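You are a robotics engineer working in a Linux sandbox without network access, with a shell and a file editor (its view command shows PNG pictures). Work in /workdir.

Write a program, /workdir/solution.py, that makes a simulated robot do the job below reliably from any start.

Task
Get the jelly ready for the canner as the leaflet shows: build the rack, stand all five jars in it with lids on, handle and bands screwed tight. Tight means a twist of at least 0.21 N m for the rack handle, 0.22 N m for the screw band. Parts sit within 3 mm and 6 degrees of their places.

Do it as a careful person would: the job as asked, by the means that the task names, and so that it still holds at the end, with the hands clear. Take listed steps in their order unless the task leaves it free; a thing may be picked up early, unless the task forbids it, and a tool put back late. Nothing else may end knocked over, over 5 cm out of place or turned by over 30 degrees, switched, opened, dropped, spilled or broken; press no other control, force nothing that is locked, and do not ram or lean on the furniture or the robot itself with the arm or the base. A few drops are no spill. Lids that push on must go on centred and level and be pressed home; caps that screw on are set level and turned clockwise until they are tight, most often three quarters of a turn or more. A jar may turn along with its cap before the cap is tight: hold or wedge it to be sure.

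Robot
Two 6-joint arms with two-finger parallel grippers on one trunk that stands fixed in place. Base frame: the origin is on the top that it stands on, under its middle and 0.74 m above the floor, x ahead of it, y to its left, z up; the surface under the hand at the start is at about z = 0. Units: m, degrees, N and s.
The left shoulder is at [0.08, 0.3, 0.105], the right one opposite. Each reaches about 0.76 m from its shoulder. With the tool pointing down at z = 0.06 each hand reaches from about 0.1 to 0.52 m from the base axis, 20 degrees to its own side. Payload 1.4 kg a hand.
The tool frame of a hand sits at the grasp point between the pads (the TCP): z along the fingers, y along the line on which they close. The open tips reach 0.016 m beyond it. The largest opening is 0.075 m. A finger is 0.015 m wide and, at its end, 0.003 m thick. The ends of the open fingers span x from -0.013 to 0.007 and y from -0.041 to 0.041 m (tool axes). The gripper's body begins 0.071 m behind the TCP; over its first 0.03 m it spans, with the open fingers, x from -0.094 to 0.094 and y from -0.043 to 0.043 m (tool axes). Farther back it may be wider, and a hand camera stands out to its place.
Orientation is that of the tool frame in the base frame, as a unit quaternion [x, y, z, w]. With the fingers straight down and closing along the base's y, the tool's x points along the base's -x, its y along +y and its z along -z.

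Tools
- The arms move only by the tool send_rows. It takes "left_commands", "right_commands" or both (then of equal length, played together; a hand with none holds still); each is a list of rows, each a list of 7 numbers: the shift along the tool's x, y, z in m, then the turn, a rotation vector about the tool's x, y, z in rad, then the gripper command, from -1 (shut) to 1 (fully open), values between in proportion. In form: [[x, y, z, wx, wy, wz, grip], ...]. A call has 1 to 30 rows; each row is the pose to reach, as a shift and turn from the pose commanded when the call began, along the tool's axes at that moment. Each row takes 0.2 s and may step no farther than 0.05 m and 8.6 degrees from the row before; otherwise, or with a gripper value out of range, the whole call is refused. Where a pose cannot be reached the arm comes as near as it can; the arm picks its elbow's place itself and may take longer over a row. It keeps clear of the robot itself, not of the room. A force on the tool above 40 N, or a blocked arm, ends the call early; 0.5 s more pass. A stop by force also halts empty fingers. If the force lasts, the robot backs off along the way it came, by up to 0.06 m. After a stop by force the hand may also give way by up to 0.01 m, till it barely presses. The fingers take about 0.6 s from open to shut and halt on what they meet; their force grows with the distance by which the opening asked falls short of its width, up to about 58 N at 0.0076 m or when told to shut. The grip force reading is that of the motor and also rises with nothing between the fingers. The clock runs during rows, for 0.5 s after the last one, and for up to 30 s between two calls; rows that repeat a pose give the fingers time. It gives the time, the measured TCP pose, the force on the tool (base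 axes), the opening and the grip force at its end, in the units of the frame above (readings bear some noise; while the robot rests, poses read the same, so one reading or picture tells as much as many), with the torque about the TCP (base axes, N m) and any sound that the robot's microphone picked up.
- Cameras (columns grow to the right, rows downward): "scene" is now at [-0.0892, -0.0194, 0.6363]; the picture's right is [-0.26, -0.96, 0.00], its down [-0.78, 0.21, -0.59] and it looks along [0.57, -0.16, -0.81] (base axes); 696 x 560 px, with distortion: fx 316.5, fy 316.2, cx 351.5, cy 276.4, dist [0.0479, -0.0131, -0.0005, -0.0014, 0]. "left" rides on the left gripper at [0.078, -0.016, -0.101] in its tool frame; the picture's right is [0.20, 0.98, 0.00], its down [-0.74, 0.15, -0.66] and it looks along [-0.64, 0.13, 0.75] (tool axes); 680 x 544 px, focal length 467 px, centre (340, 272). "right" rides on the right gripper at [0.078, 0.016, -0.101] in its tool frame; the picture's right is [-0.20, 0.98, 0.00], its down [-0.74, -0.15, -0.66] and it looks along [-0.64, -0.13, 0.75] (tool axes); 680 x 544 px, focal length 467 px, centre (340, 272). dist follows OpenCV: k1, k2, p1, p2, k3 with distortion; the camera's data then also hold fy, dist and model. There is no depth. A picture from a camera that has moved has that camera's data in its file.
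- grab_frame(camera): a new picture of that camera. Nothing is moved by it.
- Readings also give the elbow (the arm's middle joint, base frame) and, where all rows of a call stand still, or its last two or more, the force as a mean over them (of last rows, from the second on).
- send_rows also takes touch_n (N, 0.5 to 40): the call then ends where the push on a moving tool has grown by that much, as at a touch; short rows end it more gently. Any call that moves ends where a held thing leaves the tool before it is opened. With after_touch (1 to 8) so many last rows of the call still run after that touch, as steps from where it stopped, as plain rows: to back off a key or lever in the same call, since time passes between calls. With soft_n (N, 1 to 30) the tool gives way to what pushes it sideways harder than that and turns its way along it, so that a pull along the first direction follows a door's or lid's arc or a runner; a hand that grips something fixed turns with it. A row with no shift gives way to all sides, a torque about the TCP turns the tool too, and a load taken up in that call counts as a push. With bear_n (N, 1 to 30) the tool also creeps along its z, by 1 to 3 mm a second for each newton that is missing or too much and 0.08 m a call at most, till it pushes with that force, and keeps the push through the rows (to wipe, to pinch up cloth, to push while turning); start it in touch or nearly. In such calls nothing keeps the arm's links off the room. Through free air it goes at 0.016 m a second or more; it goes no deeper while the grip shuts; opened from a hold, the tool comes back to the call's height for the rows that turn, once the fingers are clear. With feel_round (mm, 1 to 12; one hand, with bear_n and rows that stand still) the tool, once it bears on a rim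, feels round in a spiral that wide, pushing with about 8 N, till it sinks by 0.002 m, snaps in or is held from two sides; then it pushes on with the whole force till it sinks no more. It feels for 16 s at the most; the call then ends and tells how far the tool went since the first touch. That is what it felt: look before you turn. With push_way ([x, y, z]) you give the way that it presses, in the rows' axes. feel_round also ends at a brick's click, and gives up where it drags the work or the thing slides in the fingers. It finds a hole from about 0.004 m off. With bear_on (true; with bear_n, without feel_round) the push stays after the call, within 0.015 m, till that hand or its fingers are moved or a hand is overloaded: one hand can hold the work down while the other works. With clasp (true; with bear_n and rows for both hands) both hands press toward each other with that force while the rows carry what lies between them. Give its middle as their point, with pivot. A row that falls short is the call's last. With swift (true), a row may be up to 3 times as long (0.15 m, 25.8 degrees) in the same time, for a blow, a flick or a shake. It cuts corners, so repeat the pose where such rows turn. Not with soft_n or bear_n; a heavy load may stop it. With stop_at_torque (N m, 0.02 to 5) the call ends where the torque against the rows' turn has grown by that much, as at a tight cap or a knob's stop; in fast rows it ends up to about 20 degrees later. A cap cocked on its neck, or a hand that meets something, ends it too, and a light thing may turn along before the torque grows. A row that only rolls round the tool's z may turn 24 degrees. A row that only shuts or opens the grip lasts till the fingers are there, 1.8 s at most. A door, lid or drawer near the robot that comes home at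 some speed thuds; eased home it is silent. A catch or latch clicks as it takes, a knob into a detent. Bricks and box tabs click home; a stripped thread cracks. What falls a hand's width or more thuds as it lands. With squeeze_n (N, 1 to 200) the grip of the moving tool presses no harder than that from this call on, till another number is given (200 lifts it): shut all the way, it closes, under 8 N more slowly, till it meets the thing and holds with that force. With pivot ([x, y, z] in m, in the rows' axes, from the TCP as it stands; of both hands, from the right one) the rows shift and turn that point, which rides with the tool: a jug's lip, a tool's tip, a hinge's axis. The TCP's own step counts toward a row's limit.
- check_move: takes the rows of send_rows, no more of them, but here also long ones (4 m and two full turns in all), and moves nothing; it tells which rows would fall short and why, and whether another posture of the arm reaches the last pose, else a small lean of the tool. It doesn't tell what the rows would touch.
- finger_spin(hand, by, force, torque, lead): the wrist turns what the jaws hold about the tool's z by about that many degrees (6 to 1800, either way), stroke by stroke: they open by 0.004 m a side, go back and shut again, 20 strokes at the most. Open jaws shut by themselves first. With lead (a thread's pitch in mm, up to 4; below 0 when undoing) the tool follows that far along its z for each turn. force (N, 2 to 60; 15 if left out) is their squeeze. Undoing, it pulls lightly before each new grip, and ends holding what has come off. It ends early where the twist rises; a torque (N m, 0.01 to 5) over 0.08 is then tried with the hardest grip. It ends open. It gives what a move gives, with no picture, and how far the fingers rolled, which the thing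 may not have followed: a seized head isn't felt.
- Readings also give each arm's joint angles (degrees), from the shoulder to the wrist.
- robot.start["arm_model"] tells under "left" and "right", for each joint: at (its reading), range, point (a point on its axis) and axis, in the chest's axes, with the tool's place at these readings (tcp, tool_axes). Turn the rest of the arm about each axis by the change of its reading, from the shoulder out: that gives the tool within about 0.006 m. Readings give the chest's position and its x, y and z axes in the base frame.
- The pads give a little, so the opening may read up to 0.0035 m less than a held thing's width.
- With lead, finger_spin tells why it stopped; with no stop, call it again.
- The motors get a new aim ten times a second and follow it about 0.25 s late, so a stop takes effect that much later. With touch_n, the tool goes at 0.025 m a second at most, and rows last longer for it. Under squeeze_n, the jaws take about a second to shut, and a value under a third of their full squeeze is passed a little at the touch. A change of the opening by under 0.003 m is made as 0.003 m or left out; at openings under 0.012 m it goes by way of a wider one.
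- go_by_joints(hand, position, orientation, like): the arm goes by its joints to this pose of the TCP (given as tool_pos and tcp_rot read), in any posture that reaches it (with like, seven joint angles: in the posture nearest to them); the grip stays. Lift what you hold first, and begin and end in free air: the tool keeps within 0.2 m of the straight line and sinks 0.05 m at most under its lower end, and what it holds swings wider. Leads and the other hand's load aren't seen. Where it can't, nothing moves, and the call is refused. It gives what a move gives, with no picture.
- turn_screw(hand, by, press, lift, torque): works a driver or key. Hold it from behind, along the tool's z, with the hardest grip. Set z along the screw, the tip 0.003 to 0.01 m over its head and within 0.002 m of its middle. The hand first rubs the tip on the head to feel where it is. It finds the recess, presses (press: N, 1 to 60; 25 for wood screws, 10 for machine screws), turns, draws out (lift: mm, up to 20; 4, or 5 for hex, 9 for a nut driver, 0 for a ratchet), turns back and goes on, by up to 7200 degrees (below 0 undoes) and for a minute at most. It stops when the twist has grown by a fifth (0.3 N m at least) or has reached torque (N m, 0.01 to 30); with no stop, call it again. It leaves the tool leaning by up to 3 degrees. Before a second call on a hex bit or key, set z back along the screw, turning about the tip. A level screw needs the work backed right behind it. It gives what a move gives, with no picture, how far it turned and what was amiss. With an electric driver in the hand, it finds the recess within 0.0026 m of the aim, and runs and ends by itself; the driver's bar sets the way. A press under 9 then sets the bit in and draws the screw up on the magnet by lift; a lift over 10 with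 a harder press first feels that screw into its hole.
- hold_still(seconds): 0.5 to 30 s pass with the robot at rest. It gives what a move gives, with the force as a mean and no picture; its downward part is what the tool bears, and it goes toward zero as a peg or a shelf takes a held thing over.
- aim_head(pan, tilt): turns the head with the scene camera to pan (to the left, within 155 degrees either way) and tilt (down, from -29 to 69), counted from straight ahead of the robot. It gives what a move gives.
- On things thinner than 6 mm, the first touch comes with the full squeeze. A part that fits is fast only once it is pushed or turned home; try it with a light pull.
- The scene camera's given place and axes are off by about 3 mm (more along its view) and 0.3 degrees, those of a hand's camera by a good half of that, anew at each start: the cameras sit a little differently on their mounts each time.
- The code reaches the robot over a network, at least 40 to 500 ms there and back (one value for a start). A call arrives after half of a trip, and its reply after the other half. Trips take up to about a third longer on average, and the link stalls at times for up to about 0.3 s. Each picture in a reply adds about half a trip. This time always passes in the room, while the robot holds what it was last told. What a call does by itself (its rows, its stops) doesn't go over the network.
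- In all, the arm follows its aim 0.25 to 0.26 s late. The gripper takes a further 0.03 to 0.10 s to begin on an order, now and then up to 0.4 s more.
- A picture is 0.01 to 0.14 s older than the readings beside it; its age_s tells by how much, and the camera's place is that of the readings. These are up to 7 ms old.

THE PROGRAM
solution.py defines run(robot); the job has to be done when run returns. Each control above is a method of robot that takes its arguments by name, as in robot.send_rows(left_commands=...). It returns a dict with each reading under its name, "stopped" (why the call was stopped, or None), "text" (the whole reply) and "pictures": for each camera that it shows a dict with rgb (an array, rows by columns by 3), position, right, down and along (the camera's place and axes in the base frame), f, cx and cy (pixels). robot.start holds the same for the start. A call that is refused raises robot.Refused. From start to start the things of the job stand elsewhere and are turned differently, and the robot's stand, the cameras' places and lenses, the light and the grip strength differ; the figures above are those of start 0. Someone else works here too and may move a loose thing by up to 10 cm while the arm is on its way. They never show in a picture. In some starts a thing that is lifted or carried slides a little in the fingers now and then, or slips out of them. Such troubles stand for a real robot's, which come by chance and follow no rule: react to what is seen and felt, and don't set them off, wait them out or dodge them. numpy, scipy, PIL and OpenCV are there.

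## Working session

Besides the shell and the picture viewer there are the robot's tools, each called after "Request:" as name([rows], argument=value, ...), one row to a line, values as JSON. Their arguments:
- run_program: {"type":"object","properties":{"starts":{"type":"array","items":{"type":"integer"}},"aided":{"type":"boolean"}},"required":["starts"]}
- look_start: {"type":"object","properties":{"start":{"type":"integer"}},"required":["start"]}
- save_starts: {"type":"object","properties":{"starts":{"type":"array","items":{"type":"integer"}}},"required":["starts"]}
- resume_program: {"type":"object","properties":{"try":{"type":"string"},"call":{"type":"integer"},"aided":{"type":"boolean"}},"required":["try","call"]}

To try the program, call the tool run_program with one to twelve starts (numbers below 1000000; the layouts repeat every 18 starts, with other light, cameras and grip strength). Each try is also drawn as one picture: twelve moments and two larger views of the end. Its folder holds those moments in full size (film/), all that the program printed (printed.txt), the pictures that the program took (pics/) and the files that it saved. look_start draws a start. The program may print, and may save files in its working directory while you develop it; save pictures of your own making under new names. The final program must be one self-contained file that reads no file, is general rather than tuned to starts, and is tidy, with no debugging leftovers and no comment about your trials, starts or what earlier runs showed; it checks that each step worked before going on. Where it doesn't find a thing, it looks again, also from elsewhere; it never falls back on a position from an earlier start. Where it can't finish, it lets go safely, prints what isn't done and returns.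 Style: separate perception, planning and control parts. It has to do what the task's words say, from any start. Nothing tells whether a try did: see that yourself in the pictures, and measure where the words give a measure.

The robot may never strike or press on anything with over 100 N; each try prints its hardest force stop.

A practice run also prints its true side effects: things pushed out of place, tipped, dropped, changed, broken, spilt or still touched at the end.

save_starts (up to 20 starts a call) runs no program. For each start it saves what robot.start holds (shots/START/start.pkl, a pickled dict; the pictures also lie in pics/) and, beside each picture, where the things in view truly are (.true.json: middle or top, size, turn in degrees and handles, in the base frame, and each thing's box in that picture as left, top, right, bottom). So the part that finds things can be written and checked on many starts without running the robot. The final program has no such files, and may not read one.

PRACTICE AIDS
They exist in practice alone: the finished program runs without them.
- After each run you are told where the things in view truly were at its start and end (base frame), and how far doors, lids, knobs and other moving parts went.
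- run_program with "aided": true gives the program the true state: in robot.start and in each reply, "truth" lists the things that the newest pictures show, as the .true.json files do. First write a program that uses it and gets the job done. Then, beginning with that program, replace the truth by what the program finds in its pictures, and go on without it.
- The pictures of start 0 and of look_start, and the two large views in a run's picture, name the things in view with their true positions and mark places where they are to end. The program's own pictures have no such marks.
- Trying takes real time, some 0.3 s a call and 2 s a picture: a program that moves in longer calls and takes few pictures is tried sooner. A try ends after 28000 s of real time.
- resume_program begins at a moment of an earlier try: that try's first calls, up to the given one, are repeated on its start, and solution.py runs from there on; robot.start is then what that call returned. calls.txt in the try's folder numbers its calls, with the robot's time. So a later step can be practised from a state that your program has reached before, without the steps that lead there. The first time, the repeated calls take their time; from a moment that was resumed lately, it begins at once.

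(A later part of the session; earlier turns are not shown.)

```bash
cd /workdir; cat dev/src/50_job.py
```

```text
# ---------------------------------------------------------------------------
# The job
# ---------------------------------------------------------------------------

ATTEMPTS, MOST_SETBACKS = 6, 40    # for one step in a row, and in all
FREE_RUN, MOST_RUN = np.radians([1100, 2400])    # turning of the handle: till it may get tight, and at most
RUN_DOWN = np.radians(450)    # what a band takes from the top of its thread to the lid


class Job:
    def __init__(self, robot):
        self.link, self.world = Link(robot), World()
        self.hands = {side: Hand(self.link, side, self.world) for side in SIDES}
        self.head_home = self.head = tuple(robot.start['head pan, tilt'])
        self.setbacks = 0
        self.shunned = Counter()    # extra costs of the grasps that have failed

    @property
    def planner(self):
        return Planner(self.world, {side: hand.model for side, hand in self.hands.items()}, self.shunned)

    def use(self, side):
        """One hand, with the other out of its way."""
        self.hands[opposite(side)].park()
        return self.hands[side]

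    # Looking about

    def head_view(self, pan=0, tilt=0):
        aim = self.head_home[0] + pan, min(self.head_home[1] + tilt, 68)
        if aim != self.head:
            self.head = aim
            self.link.call('aim_head', pan=aim[0], tilt=aim[1])
        view = View(self.link.picture('scene'))
        hide_robot(view, self.hands.values())
        return view

    def head_views(self):
        yield from (self.head_view(*aim) for aim in ((0, 0), (30, 8), (-30, 8), (0, -15)))

    def hand_views(self, side, tools, room):
        for tool in tools:
            if self.hands[side].mover.crowding(tool, room)[0] < 2:
                self.use(side).go(tool, room)
                yield self.hands[side].look()

    def rack_views(self):
        """Views of the rack by the nearer hand."""
        middle = self.world.rack[:3, 3]
        side = min(SIDES, key=lambda side: distance(BASES[side], middle))
        yield from self.hand_views(side, plate_lookouts(self.hands[side].model, middle), Room(self.world.columns()))

    def all_views(self):
        """Views of the table, the likeliest to show something new first."""
        heads = self.head_views()
        for chosen, count in ((slice(1), 1), (slice(1, None), 3)):
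            for hand in self.hands.values():
                hand.park()
            yield from itertools.islice(heads, count)
            for side, hand in self.hands.items():
                yield from self.hand_views(side, list(lookouts(hand.model))[chosen], Room(self.world.columns()))
        yield from self.rack_views()

    def search(self, kinds):
        """Looks about till no part of these kinds is missing."""
        views = self.all_views()
        while any(map(self.world.missing, kinds)):
            if (view := next(views, None)) is None:
                self.world.ghosts.clear()
                break
            self.world.update(view)
            note('survey', world=self.world)  #dev

    def find_rack(self):
        """Looks afresh where the rack stands and how it is turned. Returns the view that showed it."""
        for hand in self.hands.values():
            hand.park()
        self.world.follow_plate(self.head_view())
        for view in self.rack_views():
            if locate_rack(view, self.world, wide=True) is not None:
                return view
        raise Setback("the rack doesn't show")

    # Getting ready

    def clear_view(self):
        """Lifts the hands and swings the arms aside."""
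        for swing in (0, 1):
            for hand in self.hands.values():
                q = solve_joints(hand.side, parked(hand.side)) * (swing, 1, 1, 1, 1, 1)
                hand.drive(hand.q, q, 5 + 9 * swing)

    def find_table(self):
        for view in self.head_views():
            if self.world.find_furniture(view):
                self.world.update(view)
                note('survey', world=self.world)  #dev
                return
        raise Setback("the rack plate, the mats or the leaflet don't show")

    def calibrate(self):
        """Finds out, by looking at the plate in several postures, where the hands and their cameras truly are."""
        middle, sightings, mounts = self.world.rack[:3, 3], [], {}
        room = Room([(outline, radius + 0.015, height + 0.025) for outline, radius, height in self.world.columns()])
        for side, hand in self.hands.items():
            views, count = [], len(sightings)
            for view in self.hand_views(side, plate_lookouts(hand.model, middle), room):
                views.append(view)
                if sighting := sight_plate(view, middle):
                    read = solve_joints(side, view.told @ inverse(camera_mount(side)))
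                    sightings.append(dict(side=side, read=read, ways=hand.ways.copy(), plate=sighting[0]))
            hand.go(parked(side), room)
            mounts[side] = find_mount(side, views) if len(sightings) > count + 3 else None
            if mounts[side] is None:
                self.find_table()
                raise Setback(f"the {side} hand's camera doesn't show the plate and the fingers well enough")
        models, plate, errors = calibrate(sightings, mounts, middle)
        note('calibrated', errors=errors * 1e3, moved=(plate[:2, 3] - middle[:2]) * 1e3, truth=('plate', plate))  #dev
        if errors.max() > 0.004:
            self.find_table()
            raise Setback('the sightings of the plate disagree')
        for side, hand in self.hands.items():
            hand.model = models[side]
        self.world.rack = plate @ RACK_ON_PLATE

    # The steps of the leaflet

    def install(self, kind):
        """Gets one more part of a kind into the rack, by way of resting spots if need be."""
        world = self.world
        for _ in range(5):
            world.update(self.head_view())
            self.search([kind])
            if (hop := self.planner.next_hop(kind, world.open_places(kind))) is None:
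                world.doubt(kind)
                raise Setback(f'no {kind.name} is within reach')
            note('HOP', kind.name, hop=hop)  #dev
            hand, hop.part.frame, place = self.use(hop.side), hop.frame, hop.spot.place
            with self.trying(kind, hop.side, hop.lean):
                hand.take(hop.part, hop.grip, hop.tool)
                hand.lift()
                if place is None:
                    hand.set_down(hop.spot)
                else:
                    hand.put_in(place, self.planner.seat_room(kind, place))
                    return self.check_seat(hand.look(), kind, place)
        raise Setback(f'the {kind.name} gets no nearer to its place')

    @contextmanager
    def trying(self, *grasp_key):
        """Makes a grasp less likely to be chosen again if what is done with it fails."""
        try:
            yield
        except Setback:
            self.shunned[grasp_key] += 0.6
            raise

    def check_seat(self, view, kind, place):
        """Makes sure that a part sits well in the rack. One that doesn't counts as loose again."""
        world = self.world
        off = measure_seated(view, world, kind, place)
        note('SEATED', kind.name, place=place, off=off, truth=(kind, world.rack @ world.seat(kind, place)), truth2=(JAR if kind in (LID, BAND) else 'plate', world.rack @ world.seat(kind, place)))  #dev
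        clamped = kind.count == 1 and (HANDLE, 0) in world.placed
        if not clamped and not sits_well(kind, off):
            world.unseat(kind, place)
            raise Setback(f"the {kind.name} doesn't sit well")

    def reach_for(self, kind, place):
        """Brings a hand to a part in the rack that is to be turned.

        Returns the hand, the part, the tool's pose in its frame and the angle of a stroke."""
        part = Part(kind, self.world.rack @ self.world.placed[kind, place])
        if (turning := self.planner.turning(kind, place, part.frame)) is None:
            raise Setback(f'no room to turn the {kind.name}')
        side, tool, angle = turning
        note('TURNING', side, deg=np.degrees(angle), q=np.degrees(solve_joints(side, tool)))  #dev
        hand = self.use(side)
        hand.opening = kind.grips[0].width + TURNING_PLAY
        hold = inverse(part.frame) @ tool
        for back in (0.025, 0.01):
            hand.go(backed(part.frame @ hold, back))
            if not hand.sight(part, place):
                raise Setback(f"the {kind.name} doesn't show in its place")
        return hand, part, hold, angle

    def tighten_handle(self, place):
        """Screws the handle down, feeling for the twist, and bearing on the plate so that it doesn't turn along."""
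        hand, part, hold, angle = self.reach_for(HANDLE, place)
        while self.world.handle_turn < MOST_RUN:
            near_end = self.world.handle_turn + angle > FREE_RUN
            halts = np.linspace(0, angle, int(angle / 0.18) + 2 if near_end else 3)[1:]
            self.world.handle_turn += angle
            if hand.stroke(part, hold, halts, 14 if near_end else 6):
                note('HANDLE TIGHT', total=np.degrees(self.world.handle_turn))  #dev
                self.world.tight.add((HANDLE, place))
                hand.retreat(0.025)
                return self.check_seat(self.find_rack(), DIVIDER, place)
            hand.sight(part, place)
        raise Setback("the handle doesn't get tight")

    def run_down(self, place):
        """Screws a band down as far as it goes before the jar turns along."""
        hand, part, hold, angle = self.reach_for(BAND, place)
        count, top = int(np.ceil(RUN_DOWN / angle)), part.frame[2, 3]
        for done in range(1, 2 * count):
            hand.stroke(part, hold, [RUN_DOWN / count], 8)
            hand.sight(part, place)
            if done >= count and part.frame[2, 3] < max(top - 0.0028, JAR.seat + BAND_ON_JAR + 0.001):
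                note('RUN DOWN', top=1e3 * top, now=1e3 * part.frame[2, 3], strokes=done)  #dev
                self.world.seal(place, part.frame)
                return hand.retreat(0.025)
        self.world.unseat(BAND, place)
        raise Setback("the band hasn't caught its thread")

    def tighten_band(self, place):
        """Lifts a jar by its band, tightens that while the other hand holds the glass, and stands the jar back."""
        world = self.world
        jar = Part(SEALED_JAR, world.rack @ world.placed[SEALED_JAR, place])
        room = self.planner.seat_room(SEALED_JAR, place)
        for side, lean, tool in self.planner.lifts(place)[:5]:
            if meeting := self.planner.meeting(side, inverse(tool) @ jar.frame, room):
                break
        else:
            raise Setback('the hands find no place to meet')
        note('LIFT', side, lean=lean, q=np.degrees(solve_joints(side, tool)), meet=meeting[0] @ inverse(tool) @ jar.frame)  #dev
        twister, holder = self.use(side), self.hands[opposite(side)]
        with self.trying(SEALED_JAR, side, lean):
            twister.take(jar, SEALED_JAR.grips[0], tool, (0.03,))
            del world.placed[SEALED_JAR, place]
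            twister.lift()
            twister.go(meeting[0])
            self.hold_glass(holder, twister, meeting[1])
            if not wring(twister, holder):
                raise Setback("the band doesn't get tight")
            world.tight.add((SEALED_JAR, place))
            self.withdraw(holder)
            twister.put_in(place, room)
        self.check_seat(twister.look(), SEALED_JAR, place)

    def hold_glass(self, holder, carrier, hold):
        """Grips the jar that the other hand carries."""
        carrier.see_cargo()
        jar = Part(SEALED_JAR, carrier.carried)
        holder.opening = GLASS_GRIP.opening
        holder.go(backed(jar.frame @ hold, APPROACH), self.room_beside(carrier))
        for back in (APPROACH / 2, 0):
            if (seen := locate_carried(holder.look(), carrier, jar.frame)) is not None:
                jar.frame = seen
            if back:
                holder.move(backed(jar.frame @ hold, back))
        holder.close_on(jar, GLASS_GRIP, jar.frame @ hold, GLASS_GRIP.squeeze)

    def room_beside(self, hand):
        return Room(self.world.columns(), hand.mover.body(hand.tool, hand.q))

    def withdraw(self, hand):
        """Takes an empty hand away from whatever it is at, and parks it."""
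        if travel(hand.tool, parked(hand.side)) > 0.08:
            if hand.opening < hand.width - 0.003:
                hand.press(0)
                hand.open(min(hand.width + 0.02, FULL_OPENING))
            hand.retreat(APPROACH)
            hand.go(parked(hand.side), self.room_beside(self.hands[opposite(hand.side)]))

    # Setbacks

    def recover(self):
        """Sets down what a hand still holds and gets both arms out of the way."""
        for hand in self.hands.values():
            if hand.cargo and hand.opening:
                hand.shut(hand.grip.squeeze)
            if hand.cargo and not hand.holds(hand.grip):
                self.world.upset.add(hand.cargo.kind)
                hand.cargo, hand.load = None, 0.0
        for hand in sorted(self.hands.values(), key=lambda hand: hand.cargo is not None):
            if hand.cargo:
                with suppress(Setback):
                    hand.lift()
                if (spot := self.planner.nearest_rest(hand.side, hand.cargo, hand.grip)) is None:
                    raise Setback(f'no room to set the {hand.cargo.kind.name} down')
                hand.set_down(spot)
            self.withdraw(hand)

    def attempt(self, step, *arguments):
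        """Tries a step. Returns whether it has worked."""
        try:
            step(*arguments)
        except Setback as setback:
            self.setbacks += 1
            print(f'Setback: {setback}.')
            note('SETBACK', str(setback), trace=True)  #dev
            return False
        return True

    def persist(self, step):
        return any(self.attempt(step) for _ in range(ATTEMPTS))

    def steps_left(self):
        """The steps that can be taken now, in the leaflet's order."""
        screwing = {HANDLE: self.tighten_handle, BAND: self.run_down, SEALED_JAR: self.tighten_band}
        for kind in (SEALED_JAR, *KINDS):
            yield from ((screwing[kind], place) for place in self.world.not_tight(kind))
            if self.world.open_places(kind):
                yield self.install, kind

    def work(self):
        self.clear_view()
        if not (self.persist(self.find_table) and self.persist(self.calibrate)):
            return
        self.attempt(self.search, KINDS)
        failures = Counter()
        while step := next((step for step in self.steps_left() if failures[step] < ATTEMPTS), None):
            if self.attempt(*step):
                del failures[step]
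                continue
            failures[step] += 1
            if self.setbacks > MOST_SETBACKS or not self.persist(self.recover):
                return
            if failures[step] % 2 == 0:
                self.attempt(self.find_rack)

    def finish(self):
        """Lets go, clears the hands and says what is left undone."""
        if self.world.rack is not None and not self.attempt(self.recover):
            for hand in self.hands.values():
                if hand.cargo:
                    self.attempt(hand.abandon)
            self.attempt(self.recover)
        undone = self.world.undone()
        print('Not done: ' + '; '.join(undone) + '.' if undone else 'The rack is built and all five jars are sealed.')


def run(robot):
    job = Job(robot)
    watch(job)  #dev
    job.attempt(job.work)
    job.finish()
```

```bash
cd /workdir; cat dev/src/41_hand.py dev/src/40_arm.py
```

```text
# ---------------------------------------------------------------------------
# Control: what a hand can do with a part
# ---------------------------------------------------------------------------

HARDEST_GRIP = 60
HANDLE_TWIST, BAND_TWIST = 0.3, 0.35    # N m as felt, well over what counts as tight

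# A band goes on near side first: its tilt, and its shift away from the camera and up, from over the lid.
BAND_WAY = ((BAND_TILT, -0.0025, 0.008), (BAND_TILT, -0.0025, 0.0008), (BAND_TILT, 0.0025, 0.0005),
            (0, 0.002, -0.003), (0, 0, -0.007))


class Hand(Arm):
    def __init__(self, link, side, world):
        super().__init__(link, side)
        self.world = world
        self.cargo, self.grip = None, None    # the part that it holds, in tool axes, and how

    @property
    def foot(self):
        return self.cargo.frame[:3, 3]

    @property
    def carried(self):
        return self.tool @ self.cargo.frame

    @property
    def mover(self):
        return Mover(self.model, self.grip.width if self.cargo else self.opening, self.cargo)

    def holds(self, grip):
        return abs(self.width + 0.001 - grip.width) < 0.0035

    # Getting about

    def go(self, tool, room=None):
        """Goes to a pose by a free route."""
        corners = self.mover.route(self.tool, tool, room or Room(self.world.columns()))
        if corners is None:
            raise Setback(f'the {self.side} arm finds no free way')
        note('go', legs=[round(100 * span(a, b)) for a, b in zip(corners, corners[1:])], to=tool)  #dev
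        for a, b in zip(corners, corners[1:]):
            self.drive(a, b, span(a, b) / (0.032 if self.cargo else 0.042))
            if np.abs(self.q - b).max() > 0.04:
                note('ASTRAY', by=np.degrees(self.q - b))  #dev
                self.reset_aim()
                self.drive(self.q, b, 2)

    def park(self):
        if travel(self.tool, parked(self.side)) > 0.08:
            self.go(parked(self.side))

    def retreat(self, far=0.035):
        """Draws the fingers back along their length, as far as the arm can."""
        for tool in (backed(self.tool, far * share) for share in (1, 0.7, 0.4)):
            if self.model.joints(tool, 0) is not None:
                return self.move(tool)

    # Taking up and setting down

    def close_on(self, part, grip, tool, squeeze):
        """Goes the last of the way and grips. Returns the part's pose in tool axes."""
        for _ in range(2):
            self.move(tool, 0.01)
            if np.linalg.norm(gap(self.tool, tool)[:3]) < 0.002:
                break
        before = self.tool  #dev
        self.shut(squeeze)
        note('shut', width=self.width * 1e3, miss=gap(tool, before), moved=gap(before, self.tool))  #dev
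        if not self.holds(grip):
            raise Setback(f'the fingers missed the {part.kind.name}')
        held = inverse(self.tool) @ part.frame
        return shifted(held, -apply(held, grip.height * UP) * (0, 1, 0))

    def take(self, part, grip, tool, backs=(APPROACH, APPROACH / 2)):
        """Comes up to a part, looking at it from these distances, and grips it."""
        self.opening = grip.opening
        self.go(backed(tool, backs[0]))
        for count in range(5):
            before, seen = part.frame, locate(self.look(), self.world, part, 0.008 if count else 0.02)
            if seen is None:
                self.world.lose(part)
                raise Setback(f'the {part.kind.name} is not where it was')
            part.frame, part.sure, tool = seen, True, seen @ inverse(before) @ tool
            if seen[:3, 2] @ before[:3, 2] < 0.85 or part.kind is LID and seen[2, 3] < before[2, 3] - 0.006:
                raise Setback(f'the {part.kind.name} lies otherwise than it seemed to')
            if count >= len(backs) - 1 and distance(*(apply(f, grip.height * UP) for f in (before, seen))) < 0.004:
                break
            room = Room(self.world.columns(part))
            if part in self.world.loose and self.mover.crowding(backed(tool, 0, 0.004), room)[0] > 1:
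                better = stance(self.model, part.kind, grip, Spot(seen, empty=False), inverse(seen) @ tool, room)[1]
                tool = tool if better is None else better
            self.go(backed(tool, backs[min(count + 1, len(backs) - 1)]))
        self.cargo, self.grip = Part(part.kind, self.close_on(part, grip, tool, grip.squeeze)), grip
        self.load = part.kind.weight
        self.world.take(part)

    def lift(self):
        """Raises the cargo from where it stood or lay, and clear of the stud or the rings if that was in the rack."""
        if self.world.in_rack(self.carried[:3, 3]):
            self.move(backed(self.tool, 0, max(self.cargo.kind.entry + HOVER - self.carried[2, 3], 0.01)), 0.008)
        else:
            self.move(lifted(self.carried, self.tool), 0.012)

    def see_cargo(self):
        """Looks how the cargo sits in the fingers. Returns the view with the cargo masked, or None if that's hidden."""
        view = self.look()
        if not self.holds(self.grip):
            raise Setback(f'the {self.cargo.kind.name} has slipped')
        hide_nearer(view, [part for part in self.world.racked() if part.kind is HANDLE], self.carried[:3, 3])
        if (held := locate_in_hand(view, self.tool, self.cargo, self.grip)) is None:
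            return None
        self.cargo.frame = held
        hide_part(view, Part(self.cargo.kind, self.carried))
        return view

    def over(self, frame, height):
        """The tool's pose from which the shoulder alone would lower the cargo by this height into that pose."""
        q = self.model.joints(frame @ inverse(self.cargo.frame), 0)
        if q is None:
            raise Setback(f'the place for the {self.cargo.kind.name} is out of reach')
        return forward(self.side, self.landing(q, self.foot, frame[2, 3] + height))

    def facing(self, spot, room):
        """The pose that the cargo is to take at a spot: that way round which suits the arm."""
        tool = stance(self.model, self.cargo.kind, self.grip, spot, inverse(self.cargo.frame), room)[1]
        if tool is None:
            raise Setback(f'no room to put the {self.cargo.kind.name} down')
        return tool @ self.cargo.frame

    def let_go(self):
        self.cargo, self.load = None, 0.0
        self.press(0)
        self.open(self.grip.opening)
        self.retreat()

    def set_down(self, spot):
        """Brings the cargo to a resting spot and lowers it till it stands."""
        kind, frame = self.cargo.kind, self.facing(spot, Room(self.world.columns()))
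        self.go(self.over(frame, 0.025))
        self.see_cargo()
        self.move(self.over(frame, HOVER))
        self.lower(self.foot, frame[2, 3] - 0.008)
        note('set down', at=self.carried, truth=(kind, frame))  #dev
        self.world.loose.append(Part(kind, frame, sure=True))
        self.let_go()

    def abandon(self):
        """Lowers the cargo onto whatever is below it and lets go."""
        with suppress(Setback):
            self.lower(self.foot, -0.005, touch_n=6)
        self.let_go()

    # Putting into the rack

    def aim_at(self, place, spin):
        """Hovers with the cargo till it and its place show in line. Returns the pose in which it is to enter."""
        world, kind = self.world, self.cargo.kind
        rise, hover = pose(place=(kind.entry - kind.seat) * UP), HOVER + 0.006 * (kind is BAND)
        entry = world.rack @ world.seat(kind, place) @ rise @ spin
        for count in range(5):
            tool = self.over(entry, hover)
            if travel(self.tool, tool) > 0.03:
                self.go(tool)
            else:
                self.move(tool)
            if (view := self.see_cargo()) is None or (seat := locate_seat(view, world, kind, place)) is None:
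                hover += 0.005
                continue
            entry = levelled(seat @ rise) @ spin
            miss = gap(forward(self.side, self.landing(self.q, self.foot, entry[2, 3])) @ self.cargo.frame, entry)
            note('aim', miss=miss)  #dev
            if count > 2 or np.linalg.norm(miss[:3]) < 0.0025 and np.linalg.norm(miss[3:]) < 0.03:
                return entry
        raise Setback(f"the {kind.name} or its place doesn't show")

    def feel_down(self, entry, depth):
        """Lowers the cargo through its entry pose, by that depth at most. Returns how far it has gone in."""
        self.trim(self.foot, entry[:3, 3], self.cargo.kind.slack)
        sunk = entry[2, 3] - self.lower(self.foot, entry[2, 3] - depth)
        note('lowered', sunk=1e3 * sunk, off=1e3 * (self.carried - entry)[:2, 3], truth=(self.cargo.kind, entry))  #dev
        return sunk

    def slide_in(self, entry):
        """Lowers the cargo onto the stud or into its ring. Returns whether it went all the way."""
        depth = self.cargo.kind.entry - self.cargo.kind.seat
        if self.feel_down(entry, 0.01) < 0.005:
            return False
        self.move(shifted(entry, -depth * UP) @ inverse(self.cargo.frame), 0.006)
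        self.press(3)
        note('slid', above=1e3 * (self.carried[2, 3] - entry[2, 3] + depth))  #dev
        if self.carried[2, 3] < entry[2, 3] - depth + 0.0035:
            return True
        self.move(backed(entry @ inverse(self.cargo.frame), 0, 0.005), 0.006)
        return False

    def lay_on(self, entry):
        """Lowers the lid till it, or a fingertip beside it, is on the jar's rim. Returns whether that is so."""
        return self.feel_down(entry, 0.006) > -0.004

    def start_on(self, entry):
        """Sets the handle on the stud and gives it a first turn. Returns whether it stands on the thread."""
        self.feel_down(entry, 0.009)
        self.turn(entry, -FIRST_TURN, push=-5 * UP)
        self.press(1)
        rack = None if (view := self.see_cargo()) is None else locate_rack(view, self.world)
        stud = entry[:3, 3] if rack is None else apply(rack, STUD_TOP * UP)
        note('turned on', foot=(self.carried[:3, 3] - stud) * 1e3, truth=(HANDLE, entry))  #dev
        if distance(self.carried[:3, 3], stud) < 0.002:
            return True
        self.turn(entry, FIRST_TURN + 0.1, push=0 * UP)
        return False

    def tilt_on(self, entry):
        """Works the band over its lid. Returns whether it has sunk onto the jar's thread."""
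        level = entry @ inverse(self.cargo.frame)
        away = np.cross(level[:3, 1], UP)
        keys = [shifted(tipped(level, entry[:3, 3], tilt), out * away + up * UP) for tilt, out, up in BAND_WAY]
        self.move(keys[0], 0.01)
        for start, end in zip(keys, keys[1:]):
            self.pass_through([blend(start, end, part) for part in (0.25, 0.5, 0.75, 1)])
        note('tilted on', foot=1e3 * (self.carried - entry)[:3, 3], truth=(BAND, entry))  #dev
        return self.carried[2, 3] < entry[2, 3] - 0.0045

    def put_in(self, place, room):
        """Brings the cargo to its place in the rack and lets go once it sits there."""
        world, kind = self.world, self.cargo.kind
        seat = world.rack @ world.seat(kind, place)
        spin = inverse(seat) @ self.facing(Spot(seat, place), room)
        enter = {HANDLE: self.start_on, LID: self.lay_on, BAND: self.tilt_on}.get(kind, self.slide_in)
        for _ in range(4):
            if enter(self.aim_at(place, spin)):
                world.put(kind, place)
                return self.let_go()
            self.move(forward(self.side, self.landing(self.q, self.foot, self.carried[2, 3] + 0.012)), 0.006)
        raise Setback(f"the {kind.name} doesn't go into its place")

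    # Screwing

    def sight(self, part, place):
        """Looks where a part in the rack stands now. Returns whether it shows."""
        if (seen := locate_racked(self.look(), self.world, part.kind.shape, part.frame, place)) is not None:
            part.frame = pose(part.frame[:3, :3], seen[:3, 3])
        return seen is not None

    def stroke(self, part, hold, halts, push):
        """Grips a part in the rack and turns it clockwise, halting at these angles to feel the twist.

        Lets go and returns True as soon as that has been high twice; else it turns back for the next stroke."""
        grip, made, high = part.kind.grips[0], 0, 0
        self.close_on(part, grip, part.frame @ hold, HARDEST_GRIP)
        start = self.tool
        for angle in halts:
            self.turn(part.frame, made - angle, turned(start, part.frame, -made), -push * UP)
            made, high = angle, (high + 1) * (self.twist_about(part.frame) > HANDLE_TWIST)
            note('stroke', deg=np.degrees(made), z=part.frame[2, 3] * 1e3, twist=self.twist_about(part.frame), force=self.force, truth=(part.kind, part.frame), truth2=('plate', part.frame))  #dev
            if high == 2:
                break
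        self.press(0)
        self.open(grip.width + TURNING_PLAY)
        if high < 2:
            self.turn(part.frame, made, backed(turned(part.frame @ hold, part.frame, -made), 0.008))
        return high == 2


def wring(twister, holder):
    """Turns the band of a jar that both hands hold till both feel it tight. Returns whether they did."""
    for _ in range(14):
        start, jar = twister.tool, twister.carried
        idle = np.array([hand.twist_about(jar) for hand in (twister, holder)])
        for angle in np.linspace(0, TWIST, 12)[1:]:
            twister.pass_through([turned(start, jar, -angle)], 0 * UP)
            felt = np.abs([hand.twist_about(jar) for hand in (twister, holder)] - idle)
            note('wring', deg=np.degrees(angle), felt=felt, idle=idle, force=np.r_[twister.force, holder.force], w=1e3 * np.array([twister.width, holder.width]), truth=(BAND, jar), truth2=(JAR, jar))  #dev
            if felt.min() > BAND_TWIST:
                twister.press(0)
                return True
        twister.press(0)
        twister.open(twister.grip.width + TURNING_PLAY)
        twister.move(start)
        twister.shut(HARDEST_GRIP)
    return False


# ---------------------------------------------------------------------------
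# Control: one arm
# ---------------------------------------------------------------------------

FRICTION = np.radians([0.3, 0.75, 0.5, 0.45, 0.52, 0.48])    # how far a moving joint trails its aim
FLEX = np.radians([0, 0.03, 0.02, 0.45, 0.4, 0])              # bend beyond the motor, per N m
BACKLASH = np.radians([0.18, 0.06, 0.04, 0.03, 0.1, 0.04])
STIFFNESS = np.array([80, 80, 80, 40, 10, 10.0])             # N m a radian


def eased(rows):
    """Shares of a way, one for each row, that slow down toward its end."""
    return np.sin(np.linspace(0, 0.45 * np.pi, int(1.4 * rows) + 3)[1:]) / np.sin(0.45 * np.pi)


class ArmModel:
    """What lies between an arm's readings and where its hand and camera truly are."""

    SPREAD = np.r_[np.full(6, 0.04), np.full(3, 0.0004), np.full(3, 0.003), (0.6, 1.5, 0.3, 0.6)]

    def __init__(self, side, mount, values=None):
        self.side = side
        self.values = np.zeros(len(self.SPREAD)) if values is None else values
        self.offset = self.values[:6]
        self.mount = mount @ nudge(self.values[6:12])
        self.flex = FLEX * (1 + np.r_[0, self.values[12:16], 0])

    def true_joints(self, read, ways, torques=None):
        torques = gravity_torques(read) if torques is None else torques
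        return read + self.offset + self.flex * torques - BACKLASH * ways

    def read_joints(self, true, ways=0):
        read = true - self.offset
        return read - self.flex * gravity_torques(read) + BACKLASH * ways

    def joints(self, tool, margin=0.02):
        """Joints for a true tool pose if the arm can get there, else None."""
        q = solve_joints(self.side, tool)
        if q is None:
            return None
        read = q - self.offset
        return q if np.all((read > JOINT_LOW + margin) & (read < JOINT_HIGH - margin)) else None


class Setback(Exception):
    """A step has not gone as planned."""


class Link:
    """The line to the robot. It passes each reply on to both arms."""

    def __init__(self, robot):
        self.robot, self.arms = robot, []

    def call(self, name, **arguments):
        """Uses one of the robot's controls. Returns why that ended early, if it did."""
        try:
            reply = getattr(self.robot, name)(**arguments)
        except self.robot.Refused as refusal:
            raise Setback(f'refused: {refusal}') from refusal
        for arm in self.arms:
            arm.take_reading(reply)
        return reply.get('stopped')

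    def picture(self, camera):
        return self.robot.grab_frame(camera=camera)['pictures'][camera]


class Arm:
    """Moves one arm in true coordinates, leading each soft joint by what it trails."""

    def __init__(self, link, side):
        self.link, self.side = link, side
        self.model = ArmModel(side, camera_mount(side))
        self.opening, self.load = FULL_OPENING, 0.0
        self.ways, self.bias, self.friction = np.zeros(6), np.zeros(6), FRICTION.copy()
        self.take_reading(link.robot.start)
        self.aim = self.read.copy()
        link.arms.append(self)

    def take_reading(self, reply):
        side = self.side
        angles = np.array(reply[side + '_joint angles'], float)[[0, 1, 3, 4, 5, 6]] - (0, 0, 90, 90, 90, 0)
        q = np.radians(angles) * ((-1, 1, 1, 1, -1, -1) if side == 'left' else 1)
        told = pose(Rotation.from_quat(reply[side + '_tcp_rot']).as_matrix(), reply[side + '_tool_pos'])
        weights = np.array([10, 10, 10, 1, 1, 1.0])
        system = np.vstack([jacobian(side, q) * weights[:, None], np.eye(6)])
        self.read = q + np.linalg.lstsq(system, np.r_[gap(forward(side, q), told) * weights, np.zeros(6)],
                                        rcond=None)[0]
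        self.width = reply[side + '_gripper_width']
        self.force = np.array(reply[side + '_wrist_force'])
        self.torque = np.array(reply[side + '_torque'])

    @property
    def q(self):
        return self.model.true_joints(self.read, self.ways)

    @property
    def tool(self):
        return forward(self.side, self.q)

    def send(self, aims, **options):
        """Plays a list of joint aims."""
        tools, grip = [forward(self.side, self.aim)], float(np.clip(2 * self.opening / FULL_OPENING - 1, -1, 1))
        for aim in aims:
            start, end = tools[-1], forward(self.side, np.clip(aim, JOINT_LOW, JOINT_HIGH))
            step = gap(start, end)
            parts = int(max(np.linalg.norm(step[:3]) / 0.049, np.linalg.norm(step[3:]) / 0.147)) + 1
            tools += [blend(start, end, (k + 1) / parts) for k in range(parts)]
        for k in range(0, len(tools) - 1, 30):
            steps = [inverse(tools[k]) @ tool for tool in tools[k + 1:k + 31]]
            rows = [[*step[:3, 3].tolist(), *rotvec(step[:3, :3]).tolist(), grip] for step in steps]
            if stopped := self.link.call('send_rows', **{self.side + '_commands': rows}, **options):
                note('stopped', stopped, force=self.force, torque=self.torque, at=self.tool)  #dev
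                for arm in self.link.arms:
                    arm.reset_aim()
                raise Setback(f'the {self.side} arm was stopped: {stopped}')
        self.aim = np.clip(aims[-1], JOINT_LOW, JOINT_HIGH)

    def reset_aim(self):
        """Makes the present pose the commanded one, which a stopped call leaves unknown for both arms."""
        self.aim = np.clip(self.read + self.bias, JOINT_LOW, JOINT_HIGH)
        tool = forward(self.side, self.aim)
        self.link.call('go_by_joints', hand=self.side, position=tool[:3, 3].tolist(),
                       orientation=Rotation.from_matrix(tool[:3, :3]).as_quat().tolist())

    def follow(self, path, push=None):
        """Runs through true joint positions, one a row, pressing with the force `push`."""
        last, ways, aims = self.q, self.ways.copy(), []
        moved = np.zeros(6)
        for q in path:
            moving = np.abs(q - last) > 0.002
            moved = np.where(moving & (np.sign(q - last) != ways), 0, moved) + np.abs(q - last) * moving
            ways = np.where(moving, np.sign(q - last), ways)
            last = np.where(moving, q, last)
            aims.append(self.model.read_joints(q, ways) + self.sag(q, push) + self.friction * ways * (moved > 0))
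        self.send(aims)
        self.ways = ways
        if push is None:
            surplus = (self.aim - self.read - self.sag(last) - self.friction * ways) * (moved > 0.03)
            self.bias += 0.25 * np.clip(surplus, -0.006, 0.006)
            self.friction += 0.1 * np.clip(surplus, -0.006, 0.006) * ways

    def sag(self, q, push=None):
        """How far the aim has to lie beyond q to bear the load and to press."""
        force = self.load * UP + (0 if push is None else push)
        return self.bias + jacobian(self.side, q)[:3].T @ force / STIFFNESS

    def pass_through(self, tools, push=None):
        """Runs through true tool poses, one a row."""
        path = [self.model.joints(tool, -0.03) for tool in tools]
        if any(q is None for q in path):
            raise Setback(f"a pose is out of the {self.side} arm's reach")
        self.follow(path, push)

    def move(self, tool, step=0.02):
        """Goes straight to a true tool pose, easing into it."""
        start = self.tool
        way = gap(start, tool)
        rows = max(np.linalg.norm(way[:3]) / step, np.linalg.norm(way[3:]) / 0.14)
        self.pass_through([blend(start, tool, part) for part in eased(rows)])

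    def drive(self, start, end, rows):
        """Runs straight from one joint position to another in about so many rows, easing into it."""
        self.follow(start + np.outer(eased(rows), end - start))

    def turn(self, frame, angle, start=None, push=None):
        """Turns the tool about the axis of a frame, from where it is or from the pose given."""
        start = self.tool if start is None else start
        angles = np.linspace(0, angle, int(abs(angle) / 0.13) + 2)[1:]
        self.pass_through([turned(start, frame, part) for part in angles], push)

    def press(self, force):
        """Presses down with this force where it is; with none, it takes the strain off what it touches."""
        self.follow([self.q] * 2, push=-force * UP)

    def open(self, width):
        self.opening = width
        self.send([self.aim])

    def shut(self, squeeze):
        self.opening = 0.0
        self.send([self.aim], squeeze_n=squeeze)

    def landing(self, q, point, height):
        """These joints with the shoulder alone turned till a point of the tool is at that height."""
        q = q.copy()
        for _ in range(3):
            at = apply(forward(self.side, q), point)
            q[1] += (at[2] - height) / max(shoulder_lever(self.side, q, at), 0.08)
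        return q

    def trim(self, point, goal, slack):
        """Makes small moves of the wrist till the shoulder alone would lower a point of the tool onto the goal.

        Friction lets a joint stop anywhere near its aim, but always in the same place if it comes from one side."""
        lead = np.zeros(6)
        for attempt in range(9):
            q = self.landing(self.q, point, goal[2])
            landed, tolerance = apply(forward(self.side, q), point), slack + 0.00005 * attempt
            miss = (goal - landed)[:2]
            if np.linalg.norm(miss) < tolerance:
                break
            axes, points = joint_lines(link_frames(self.side, q))
            levers = np.cross(axes, landed - points)[:, :2]
            for joints in ([5], [3, 5], [4, 5], [3, 4]):
                change = np.linalg.lstsq(levers[joints].T, miss, rcond=None)[0]
                if np.linalg.norm(levers[joints].T @ change - miss) < 0.7 * tolerance and np.abs(change).max() < 0.035:
                    break
            wanted, end = self.read[joints] + change, self.read + self.sag(self.q)
            end[joints] += change + 0.8 * self.friction[joints] + lead[joints]
            back = end.copy()
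            back[joints] -= np.radians(2.2)
            self.send([back, back, (back + end) / 2, end])
            self.ways[joints] = 1
            lead[joints] += (wanted - self.read[joints]) / (attempt + 1.5)
        note('trim', n=attempt, miss=miss * 1e3)  #dev

    def lower(self, point, height, **options):
        """Slowly lowers a point of the tool toward a height, by the shoulder alone. Returns how low it has got.

        The joints are so soft that a centimetre too far presses with a few newtons only."""
        q = self.q
        end = self.read + self.sag(q) + self.landing(q, point, height) - q + self.friction * (0, 1, 0, 0, 0, 0)
        rows = int(abs(apply(self.tool, point)[2] - height) / 0.002) + 2
        self.send(np.linspace(self.aim, end, rows)[1:], **options)
        self.ways[1] = 1
        return apply(self.tool, point)[2]

    def twist_about(self, frame):
        """The torque on the hand about a frame's axis."""
        return (self.torque + np.cross(self.tool[:3, 3] - frame[:3, 3], self.force)) @ frame[:3, 2]

    def look(self):
        view = View(self.link.picture(self.side), self.tool @ self.model.mount)
        hide_hand(view, self.tool, self.width)
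        return view
```

```bash
cd /workdir; cat dev/src/25_world.py dev/src/26_close.py
```

```text
# ---------------------------------------------------------------------------
# Perception: what is known of the table
# ---------------------------------------------------------------------------

class World:
    """The furniture, the rack with what has been put into it, and the loose parts."""

    def __init__(self):
        self.mats, self.leaflet, self.rack = [], None, None
        self.cloth, self.pucks, self.loose, self.ghosts = [], [], [], []
        self.placed = {}    # the poses, in the rack's frame, of parts by their kind and place
        self.sealed, self.tight, self.handle_turn = set(), set(), 0.0
        self.upset = set()    # the kinds of which one has been dropped

    def seat(self, kind, place):
        """Where a part belongs, in the rack's frame. Lids and bands belong on their jar, wherever that stands."""
        if kind in (LID, BAND):
            spot = self.placed[JAR, place][:3, 3]
        else:
            spot = apply(self.placed[DIVIDER, 0], RINGS[place]) if kind.count > 1 else np.zeros(3)
        return pose(place=spot * (1, 1, 0) + kind.seat * UP)

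    def open_places(self, kind):
        """The places that lack a part of this kind and are ready for it."""
        if kind is SEALED_JAR:
            ready = self.sealed
        elif kind is JAR:
            ready = set(range(5)) - self.sealed if (HANDLE, 0) in self.placed else ()
        else:
            ready = [0] if kind is SPACER else self.places(KINDS[KINDS.index(kind) - 1])
        return [place for place in ready if (kind, place) not in self.placed]

    def places(self, kind):
        return [place for placed, place in self.placed if placed is kind]

    def not_tight(self, kind):
        screwed = self.places(kind) if kind in (HANDLE, BAND, SEALED_JAR) else ()
        return [place for place in screwed if (kind, place) not in self.tight]

    def wanted(self, kind):
        """How many parts of a kind have yet to go into the rack."""
        total = len(self.sealed) if kind is SEALED_JAR else kind.count - len(self.sealed) * (kind.count > 1)
        return total - len(self.places(kind))

    def missing(self, kind):
        return self.wanted(kind) > sum(part.kind is kind for part in self.loose)

    def undone(self):
        kinds = (*KINDS, SEALED_JAR)
        return ([f'{self.wanted(kind)} {kind.name}(s) not in the rack' for kind in kinds if self.wanted(kind)]
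                + [f'a {kind.name} not screwed tight' for kind in kinds for _ in self.not_tight(kind)])

    def in_rack(self, point):
        return distance(point, self.rack[:3, 3]) < PLATE_RADIUS

    def rests(self, kind):
        return [*kind.rests, *kind.falls] if kind in self.upset else kind.rests

    def take(self, part):
        if part in self.loose:
            self.loose.remove(part)
            on_puck = part.kind is LID and abs(part.frame[2, 3] - PUCK_TOP - 0.002) < 0.004
            if on_puck and all(distance(part.middle, puck) > 0.03 for puck in self.pucks):
                self.pucks.append(part.frame[:3, 3])

    def put(self, kind, place):
        self.placed[kind, place] = self.seat(kind, place)

    def unseat(self, kind, place):
        """Counts a part in the rack as a loose one again."""
        self.loose.append(Part(kind, self.rack @ self.placed.pop((kind, place)), sure=True))
        self.upset.add(kind)

    def seal(self, place, band):
        """Counts a jar, its lid and its band, which has this pose, as one thing from now on."""
        for kind in (JAR, LID, BAND):
            del self.placed[kind, place]
        self.sealed.add(place)
        self.placed[SEALED_JAR, place] = levelled(inverse(self.rack) @ band, JAR.seat)

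    def lose(self, part):
        """Notes that a part is not where it seemed to be."""
        if part in self.loose:
            self.loose.remove(part)
            self.ghosts.append(part)

    def doubt(self, kind):
        """Gives up the loose parts of a kind, so that others are looked for."""
        for part in [part for part in self.loose if part.kind is kind]:
            self.lose(part)

    def racked(self, skip=None):
        """The parts in the rack, but for those in the place to be skipped."""
        return [Part(kind, self.rack @ frame) for (kind, place), frame in self.placed.items()
                if kind.count == 1 or place != skip]

    def inside_mat(self, point):
        """How far a point lies inside the edge of a mat; below 0 outside them."""
        return max(np.min(MAT_CORNERS[2, :2] - np.abs(apply(inverse(mat), point)[:2])) for mat in self.mats)

    def ground(self, point, radius=0.0):
        """The height of what a thing of this radius stands on."""
        return MAT_TOP * (self.inside_mat(point) > -radius)

    def grounds(self, point):
        """The heights that the ground may have at a point that is only roughly known, the likelier first."""
        return list(dict.fromkeys(self.ground(point, radius) for radius in (0, 0.012, -0.012)))

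    def beside_mats(self):
        """The strips outside the mats, as columns. They hold a basket with a cloth in it, or a low tray."""
        strips = []
        for mat, sign in zip(sorted(self.mats, key=lambda mat: mat[1, 3]), (-1, 1)):
            corners = mat[:3, 3] * (1, 1, 0) + STRIP_CORNERS * (1, sign, 0)
            basket = any(abs(outline[:, 1].mean() - corners[:, 1].mean()) < 0.15 for outline in self.cloth)
            strips.append((corners, 0.023, 0.085) if basket else (corners, 0, 0.043))
        return strips

    def columns(self, without=None, skip=None):
        """All that an arm has to keep clear of, each as a ground outline, a radius round it and a height."""
        columns = [(np.zeros(3), 0.06, 0.05), (np.zeros(3), 0.035, 0.7), (self.rack[:3, 3], PLATE_RADIUS, PLATE_TOP),
                   (self.rack[:3, 3], 0.004, STUD_TOP), *self.beside_mats()]
        for base in BASES.values():
            columns += [(base, 0.052, 0.14), (base + MAT_CORNERS * (0.25, 0.75, 0), 0, 0.008)]
        for part in np.linspace(0, 1, 24):
            edge = apply(self.leaflet, LEAFLET_CORNERS[1:3] + 1.5 * part * (LEAFLET_CORNERS[0] - LEAFLET_CORNERS[1]))
            columns.append((edge, 0.005, edge[0, 2] + 0.01))
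        columns += [(apply(mat, MAT_CORNERS), 0, MAT_TOP) for mat in self.mats]
        columns += [(outline, 0, 0.105) for outline in self.cloth] + [(puck, 0.012, PUCK_TOP) for puck in self.pucks]
        parts = [part for part in self.loose + self.racked(skip) if without not in (part, part.kind)]
        return columns + [column for part in parts for column in part.columns()]

    def find_furniture(self, view):
        """Finds the mats, the leaflet and the rack plate. Returns whether all are known."""
        overview = Overview(view)
        if len(mats := overview.find_mats()) == 2:
            self.mats = mats
            cloth = cv2.morphologyEx((overview.plan('cloth', 0.08) > 0.7).view(np.uint8), cv2.MORPH_OPEN, np.ones((7, 7)))
            outlines = cv2.findContours(cloth * self.zone(0.34), cv2.RETR_EXTERNAL, cv2.CHAIN_APPROX_SIMPLE)[0]
            self.cloth = [Overview.GRID[tuple(cv2.convexHull(outline)[:, 0].T[::-1])] for outline in outlines]
        self.leaflet = next(iter(overview.find_leaflet()), self.leaflet)
        self.rack = next(iter(overview.find_plate()), self.rack)
        return len(self.mats) == 2 and self.leaflet is not None and self.rack is not None

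    def follow_plate(self, view):
        """Notes the rack's new place if a picture shows that it has been shifted."""
        for plate in Overview(view).find_plate():
            if 0.015 < distance(plate[:3, 3], self.rack[:3, 3]) < 0.13:
                self.rack = pose(self.rack[:3, :3], plate[:3, 3] * (1, 1, 0))

    def zone(self, beyond):
        """The cells of an overview that lie at most so far to the side of the mats' middles."""
        sides = [mat[1, 3] for mat in self.mats]
        x, y = Overview.GRID[..., 0], Overview.GRID[..., 1]
        return (y > min(sides) - beyond) & (y < max(sides) + beyond) & (x < self.mats[0][0, 3] + 0.33)

    def open_zone(self):
        """The cells of an overview where a loose part may lie."""
        zone = self.zone(0.24).view(np.uint8)
        behind_leaflet = apply(self.leaflet, np.vstack([LEAFLET_CORNERS[1:3], LEAFLET_CORNERS[[3, 0]] * (2, 1.3, 0)]))
        strips = [corners + MAT_CORNERS * (0.2, 0, 0) + (0.03, 0, 0) for corners, _, _ in self.beside_mats()]
        for corners in [behind_leaflet] + strips:
            cells = (corners - Overview.GRID[0, 0])[:, 1::-1] / Overview.CELL
            cv2.fillConvexPoly(zone, cells.round().astype(np.int32), 0)
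        return zone

    def update(self, view):
        """Checks the loose parts against a picture and adds missing ones."""
        overview, zone = Overview(view), self.open_zone()
        for part in self.racked():
            view.hide(hull_points(part.kind, part.frame), 2)
        for kind in (SEALED_JAR, JAR, BAND, HANDLE, DIVIDER, LID, SPACER):
            if kind is DIVIDER:
                view.hide(apply(self.rack, ring(20)[0] * PLATE_RADIUS + PLATE_TOP * UP), 1)
                view.hide(apply(self.leaflet, LEAFLET_CORNERS + np.outer((0.04, 0.008, -0.008, -0.04), (0, 1, 0))), 1)
            if self.wanted(kind):
                self.update_kind(overview, zone, kind, self.wanted(kind))
            for part in self.loose:
                if part.kind is kind:
                    view.hide(hull_points(kind, part.frame), 2)

    def update_kind(self, overview, zone, kind, wanted):
        view = overview.view
        spots = [(Part(kind, shifted(frame, self.ground(frame[:3, 3]) * UP)), colour)
                 for frame, colour in overview.candidates(kind, self.rests(kind), zone, wanted + 4)
                 if colour > kind.least[0]]
        known = [part for part in self.loose if part.kind is kind]
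        kept = [part for part in known if part.sure or part.near([spot for spot, _ in spots], 0.02)
                or view.shows(view.project(hull_points(kind, part.frame))).mean() < 0.8]
        ghosts = [ghost for ghost in self.ghosts if ghost.kind is kind]
        found = [(self.refine(view, spot) * colour, spot) for spot, colour in spots
                 if len(kept) < wanted and not spot.near(ghosts, 0.015)]
        for merit, spot in sorted(found, key=first, reverse=True):
            if merit and len(kept) < wanted and not spot.near(kept, 0.03):
                kept.append(spot)
        unseen = [part for part in known if part not in kept][:wanted - len(kept)]
        self.loose = [part for part in self.loose if part.kind is not kind] + kept + unseen

    def refine(self, view, part):
        """Fits a part that shows by its colours to the picture's edges. Returns how well it fits, or 0."""
        kind, spread = part.kind, (0.008, 0.008, 0.003, 0.06, 0.06, 0.1)
        guesses = attitudes(view, self, part) if kind is SPACER or kind in self.upset else [part.frame]
        if kind is HANDLE and not part.upright:
            guesses = list(handle_poses(view, self, part))
        fits = [fit_outline(view, kind.shape, [guess], spread, 0.012) for guess in guesses]
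        part.frame, fit = max([(fits[0][0], fits[0][1] + 0.11)] + fits, key=second)
        if part.upright and kind is not HANDLE:
            height = kind.rests[0][2, 3] + self.ground(part.middle, 0.8 * min(kind.hull[0][0], 0.03))
            foot = view.on_level(view.project(part.frame[:3, 3]), height)
            part.frame = pose(rot(UP * bearing(part.frame[:3, 0])), foot)
        fit = min(fit, max(map(second, fits)))
        return fit * (fit > kind.least[1]) * (1 + 0.15 * part.upright)


# ---------------------------------------------------------------------------
# Perception: close looks with a hand's camera
# ---------------------------------------------------------------------------

GOOD_FIT = 0.42
RACK_ON_PLATE = pose(rot(UP * 0.1 * np.pi), -PLATE_TOP * UP)    # the leaflet has a ring between two spokes of holes
STANDING = np.array([0.003, 0.003, 0.002, 0.012, 0.012, 0.02])


def levelled(frame, height=None):
    """The frame stood upright, at its own height or the one given."""
    up = frame[:3, 2] * np.sign(frame[2, 2])
    place = frame[:3, 3] if height is None else frame[:3, 3] * (1, 1, 0) + height * UP
    return pose(rot(np.cross(up, UP)) @ frame[:3, :3], place)


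def hide_part(view, part, spare=0.0):
    """Masks a part, unless it is mostly air."""
    for radius, low, high in part.kind.hull if part.kind is not DIVIDER else part.kind.hull[1:]:
        view.hide(apply(part.frame, np.vstack([ring(20)[0] * (radius + spare) + z * UP for z in (low, high + spare)])))


def hide_nearer(view, parts, point):
    for part in parts:
        if distance(part.middle, view.eye) < distance(point, view.eye) - 0.02:
            hide_part(view, part, 0.001)


def attitudes(view, world, part):
    """A part in every way that it may stand or lie, on the same line of sight. From afar these look alike."""
    kind, axis = part.kind, part.frame[:3, 2]
    if kind in (DIVIDER, HANDLE):
        return [part.frame]
    poses = []
    for rest in world.rests(kind):
        way = rest[:3, 2] * (-1 if kind is SPACER and rest[:3, 2] @ axis < 0 else 1)
        turn = Rotation.align_vectors([way], [axis])[0].as_matrix() @ part.frame[:3, :3]
        middle = view.on_level(view.project(part.middle), Part(kind, rest).middle[2] + world.ground(part.middle))
        poses.append(pose(turn, middle - kind.hull[-1][2] / 2 * way))
    return poses


def handle_poses(view, world, handle):
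    """A lying handle swung a little about its knob, with either end on whatever may be under it."""
    seen, axis = apply(handle.frame, KNOB * UP), handle.frame[:3, 2]
    for swing, below_knob in itertools.product((0, -0.1, 0.1, -0.22, 0.22), world.grounds(seen)):
        knob = view.on_level(view.project(seen), below_knob + 0.0165)
        foot = knob * (1, 1, 0) - KNOB * heading(bearing(axis) + swing)
        for below_foot in world.grounds(foot):
            way = unit(knob - foot - (below_foot + 0.008) * UP)
            yield pose(rot(np.cross(axis, way)) @ handle.frame[:3, :3], knob - KNOB * way)


def resting_poses(view, world, part):
    """How a part that is about there may rest. A jar or a band may stand aslant over a mat's edge."""
    radius, point = part.kind.hull[0][0], part.frame[:3, 3]
    if part.kind is HANDLE and not part.upright:
        return [part.frame, *handle_poses(view, world, part)]
    if part.frame[2, 2] < 0.7 or part.kind not in (JAR, BAND) or abs(world.inside_mat(point)) > radius + 0.012:
        return [part.frame]
    inward = unit([world.inside_mat(point + 0.001 * axis) - world.inside_mat(point) for axis in np.eye(3)])
    turn = levelled(part.frame)[:3, :3]
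    return [part.frame] + [pose(rot(slope * np.cross(inward, UP)) @ turn, point * (1, 1, 0) + height * UP)
                           for slope, height in ((0, 0), (0, MAT_TOP), (0.17, 0.004), (0.28, 0.0065))]


def locate(view, world, part, search):
    """The pose of a part that lies within `search` of where it is thought to, or None."""
    hide_nearer(view, [other for other in world.loose + world.racked() if other is not part], part.middle)
    shape, spread = part.kind.shape, (search / 2, search / 2, 0.003, 0.04, 0.04, 0.15)
    frame, fit = fit_outline(view, shape, resting_poses(view, world, part), spread, search)
    if part.kind is HANDLE:
        again = fit_outline(view, shape, resting_poses(view, world, Part(HANDLE, frame)), spread, search / 2)
        frame, fit = max((frame, fit), again, key=second)
    elif part.kind is SPACER or part.kind in world.upset:
        other, other_fit = fit_outline(view, shape, attitudes(view, world, part), spread, search)
        frame, fit = (other, other_fit) if other_fit > fit + 0.03 else (frame, fit)
    note('locate', part.kind.name, fit=fit, at=frame, moved=gap(part.frame, frame), truth=(part.kind, frame))  #dev
    if fit < GOOD_FIT:
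        return None
    return levelled(frame) if abs(frame[2, 2]) > 0.998 else frame


def locate_in_hand(view, tool, cargo, grip):
    """The cargo's pose in tool axes, or None. Between flat pads it can slide and swivel."""
    pads = apply(cargo.frame, grip.height * UP)
    for angles, search, enough in (((0, -0.08, 0.08), 0.005, 0.6), ((-0.18, 0.18, -0.3, 0.3, 0), 0.012, GOOD_FIT)):
        guesses = [tool @ pose(rot((0, angle, 0)), pads) @ shifted(cargo.frame, -pads) for angle in angles]
        frame, fit = fit_outline(view, cargo.kind.shape, guesses, (0.6 * search, 0.001, 0.6 * search, 0.03, 0.08, 0.03),
                                 search, tool[:3, :3])
        note('in hand', cargo.kind.name, fit=fit, moved=gap(cargo.frame, inverse(tool) @ frame))  #dev
        if fit > enough * (0.6 if cargo.kind is DIVIDER else 1):
            return inverse(tool) @ frame
    return None


def locate_rack(view, world, wide=False):
    """The rack's pose by the holes in its plate, else by the outlines of its parts, or None."""
    if sighting := sight_plate(view, world.rack[:3, 3]):
        rack = view.frame @ sighting[0] @ RACK_ON_PLATE
        rack = rack @ fifths(rack, world.rack)
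        note('plate', n=sighting[1], moved=gap(world.rack, rack))  #dev
    else:
        parts = [(part.kind.shape, inverse(world.rack) @ part.frame) for part in world.racked()]
        guesses = [world.rack @ pose(rot(UP * angle)) for angle in (np.linspace(-0.6, 0.6, 13) if wide else [0])]
        rack, fit = fit_outline(view, Group([(PLATE, pose())] + parts), guesses, STANDING, 0.015 if wide else 0.008)
        note('rack', fit=fit, moved=gap(world.rack, rack))  #dev
        if fit < (1 if wide else 0.7) * GOOD_FIT:
            return None
    world.rack = levelled(rack, 0)
    return rack


def locate_racked(view, world, shape, frame, place):
    """The pose of something that stands about there in a place of the rack, or None."""
    hide_nearer(view, world.racked(place), frame[:3, 3])
    found, fit = fit_outline(view, shape, [frame], STANDING, 0.007)
    note('racked', fit=fit, moved=gap(frame, found))  #dev
    return found if fit > GOOD_FIT else None


def locate_seat(view, world, kind, place):
    """The pose that a part is to take in the rack, as this picture shows it, or None."""
    if kind not in (LID, BAND):
        rack = locate_rack(view, world)
        return None if rack is None else rack @ world.seat(kind, place)
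    shape = JAR.shape if kind is LID else LIDDED_JAR
    if (jar := locate_racked(view, world, shape, world.rack @ world.placed[JAR, place], place)) is None:
        return None
    world.placed[JAR, place] = levelled(inverse(world.rack) @ jar, JAR.seat)
    return jar @ pose(place=(kind.seat - JAR.seat) * UP)


def measure_seated(view, world, kind, place):
    """How far a part in the rack is off its place, as a shift and a turn, or None. Notes how it stands."""
    rack = world.rack if kind in (LID, BAND) else locate_rack(view, world)
    found = None if rack is None else locate_racked(view, world, kind.shape, rack @ world.placed[kind, place], place)
    if found is None:
        return None
    found = inverse(rack) @ found
    world.placed[kind, place] = levelled(found, kind.seat)
    return gap(world.seat(kind, place), found)


def sits_well(kind, off):
    """Judges what `measure_seated` gives. All but a lid were felt to go home, even if they don't show."""
    if off is None:
        return kind is not LID
    turned_off = kind is DIVIDER and abs(off[5]) > 0.05
    return np.hypot(off[0], off[1]) < (0.003 if kind is LID else 0.005) and off[2] < 0.004 and not turned_off


def locate_carried(view, carrier, frame):
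    """The pose of the sealed jar that another hand holds about there, or None."""
    for finger in finger_slices(carrier.width):
        view.hide(apply(carrier.tool, finger[:3].reshape(-1, 3)), 6)
    found, fit = fit_outline(view, SEALED_JAR.shape, [frame], (0.004, 0.004, 0.004, 0.02, 0.02, 0.02), 0.012)
    note('carried', fit=fit, moved=gap(frame, found))  #dev
    return found if fit > GOOD_FIT else None
```

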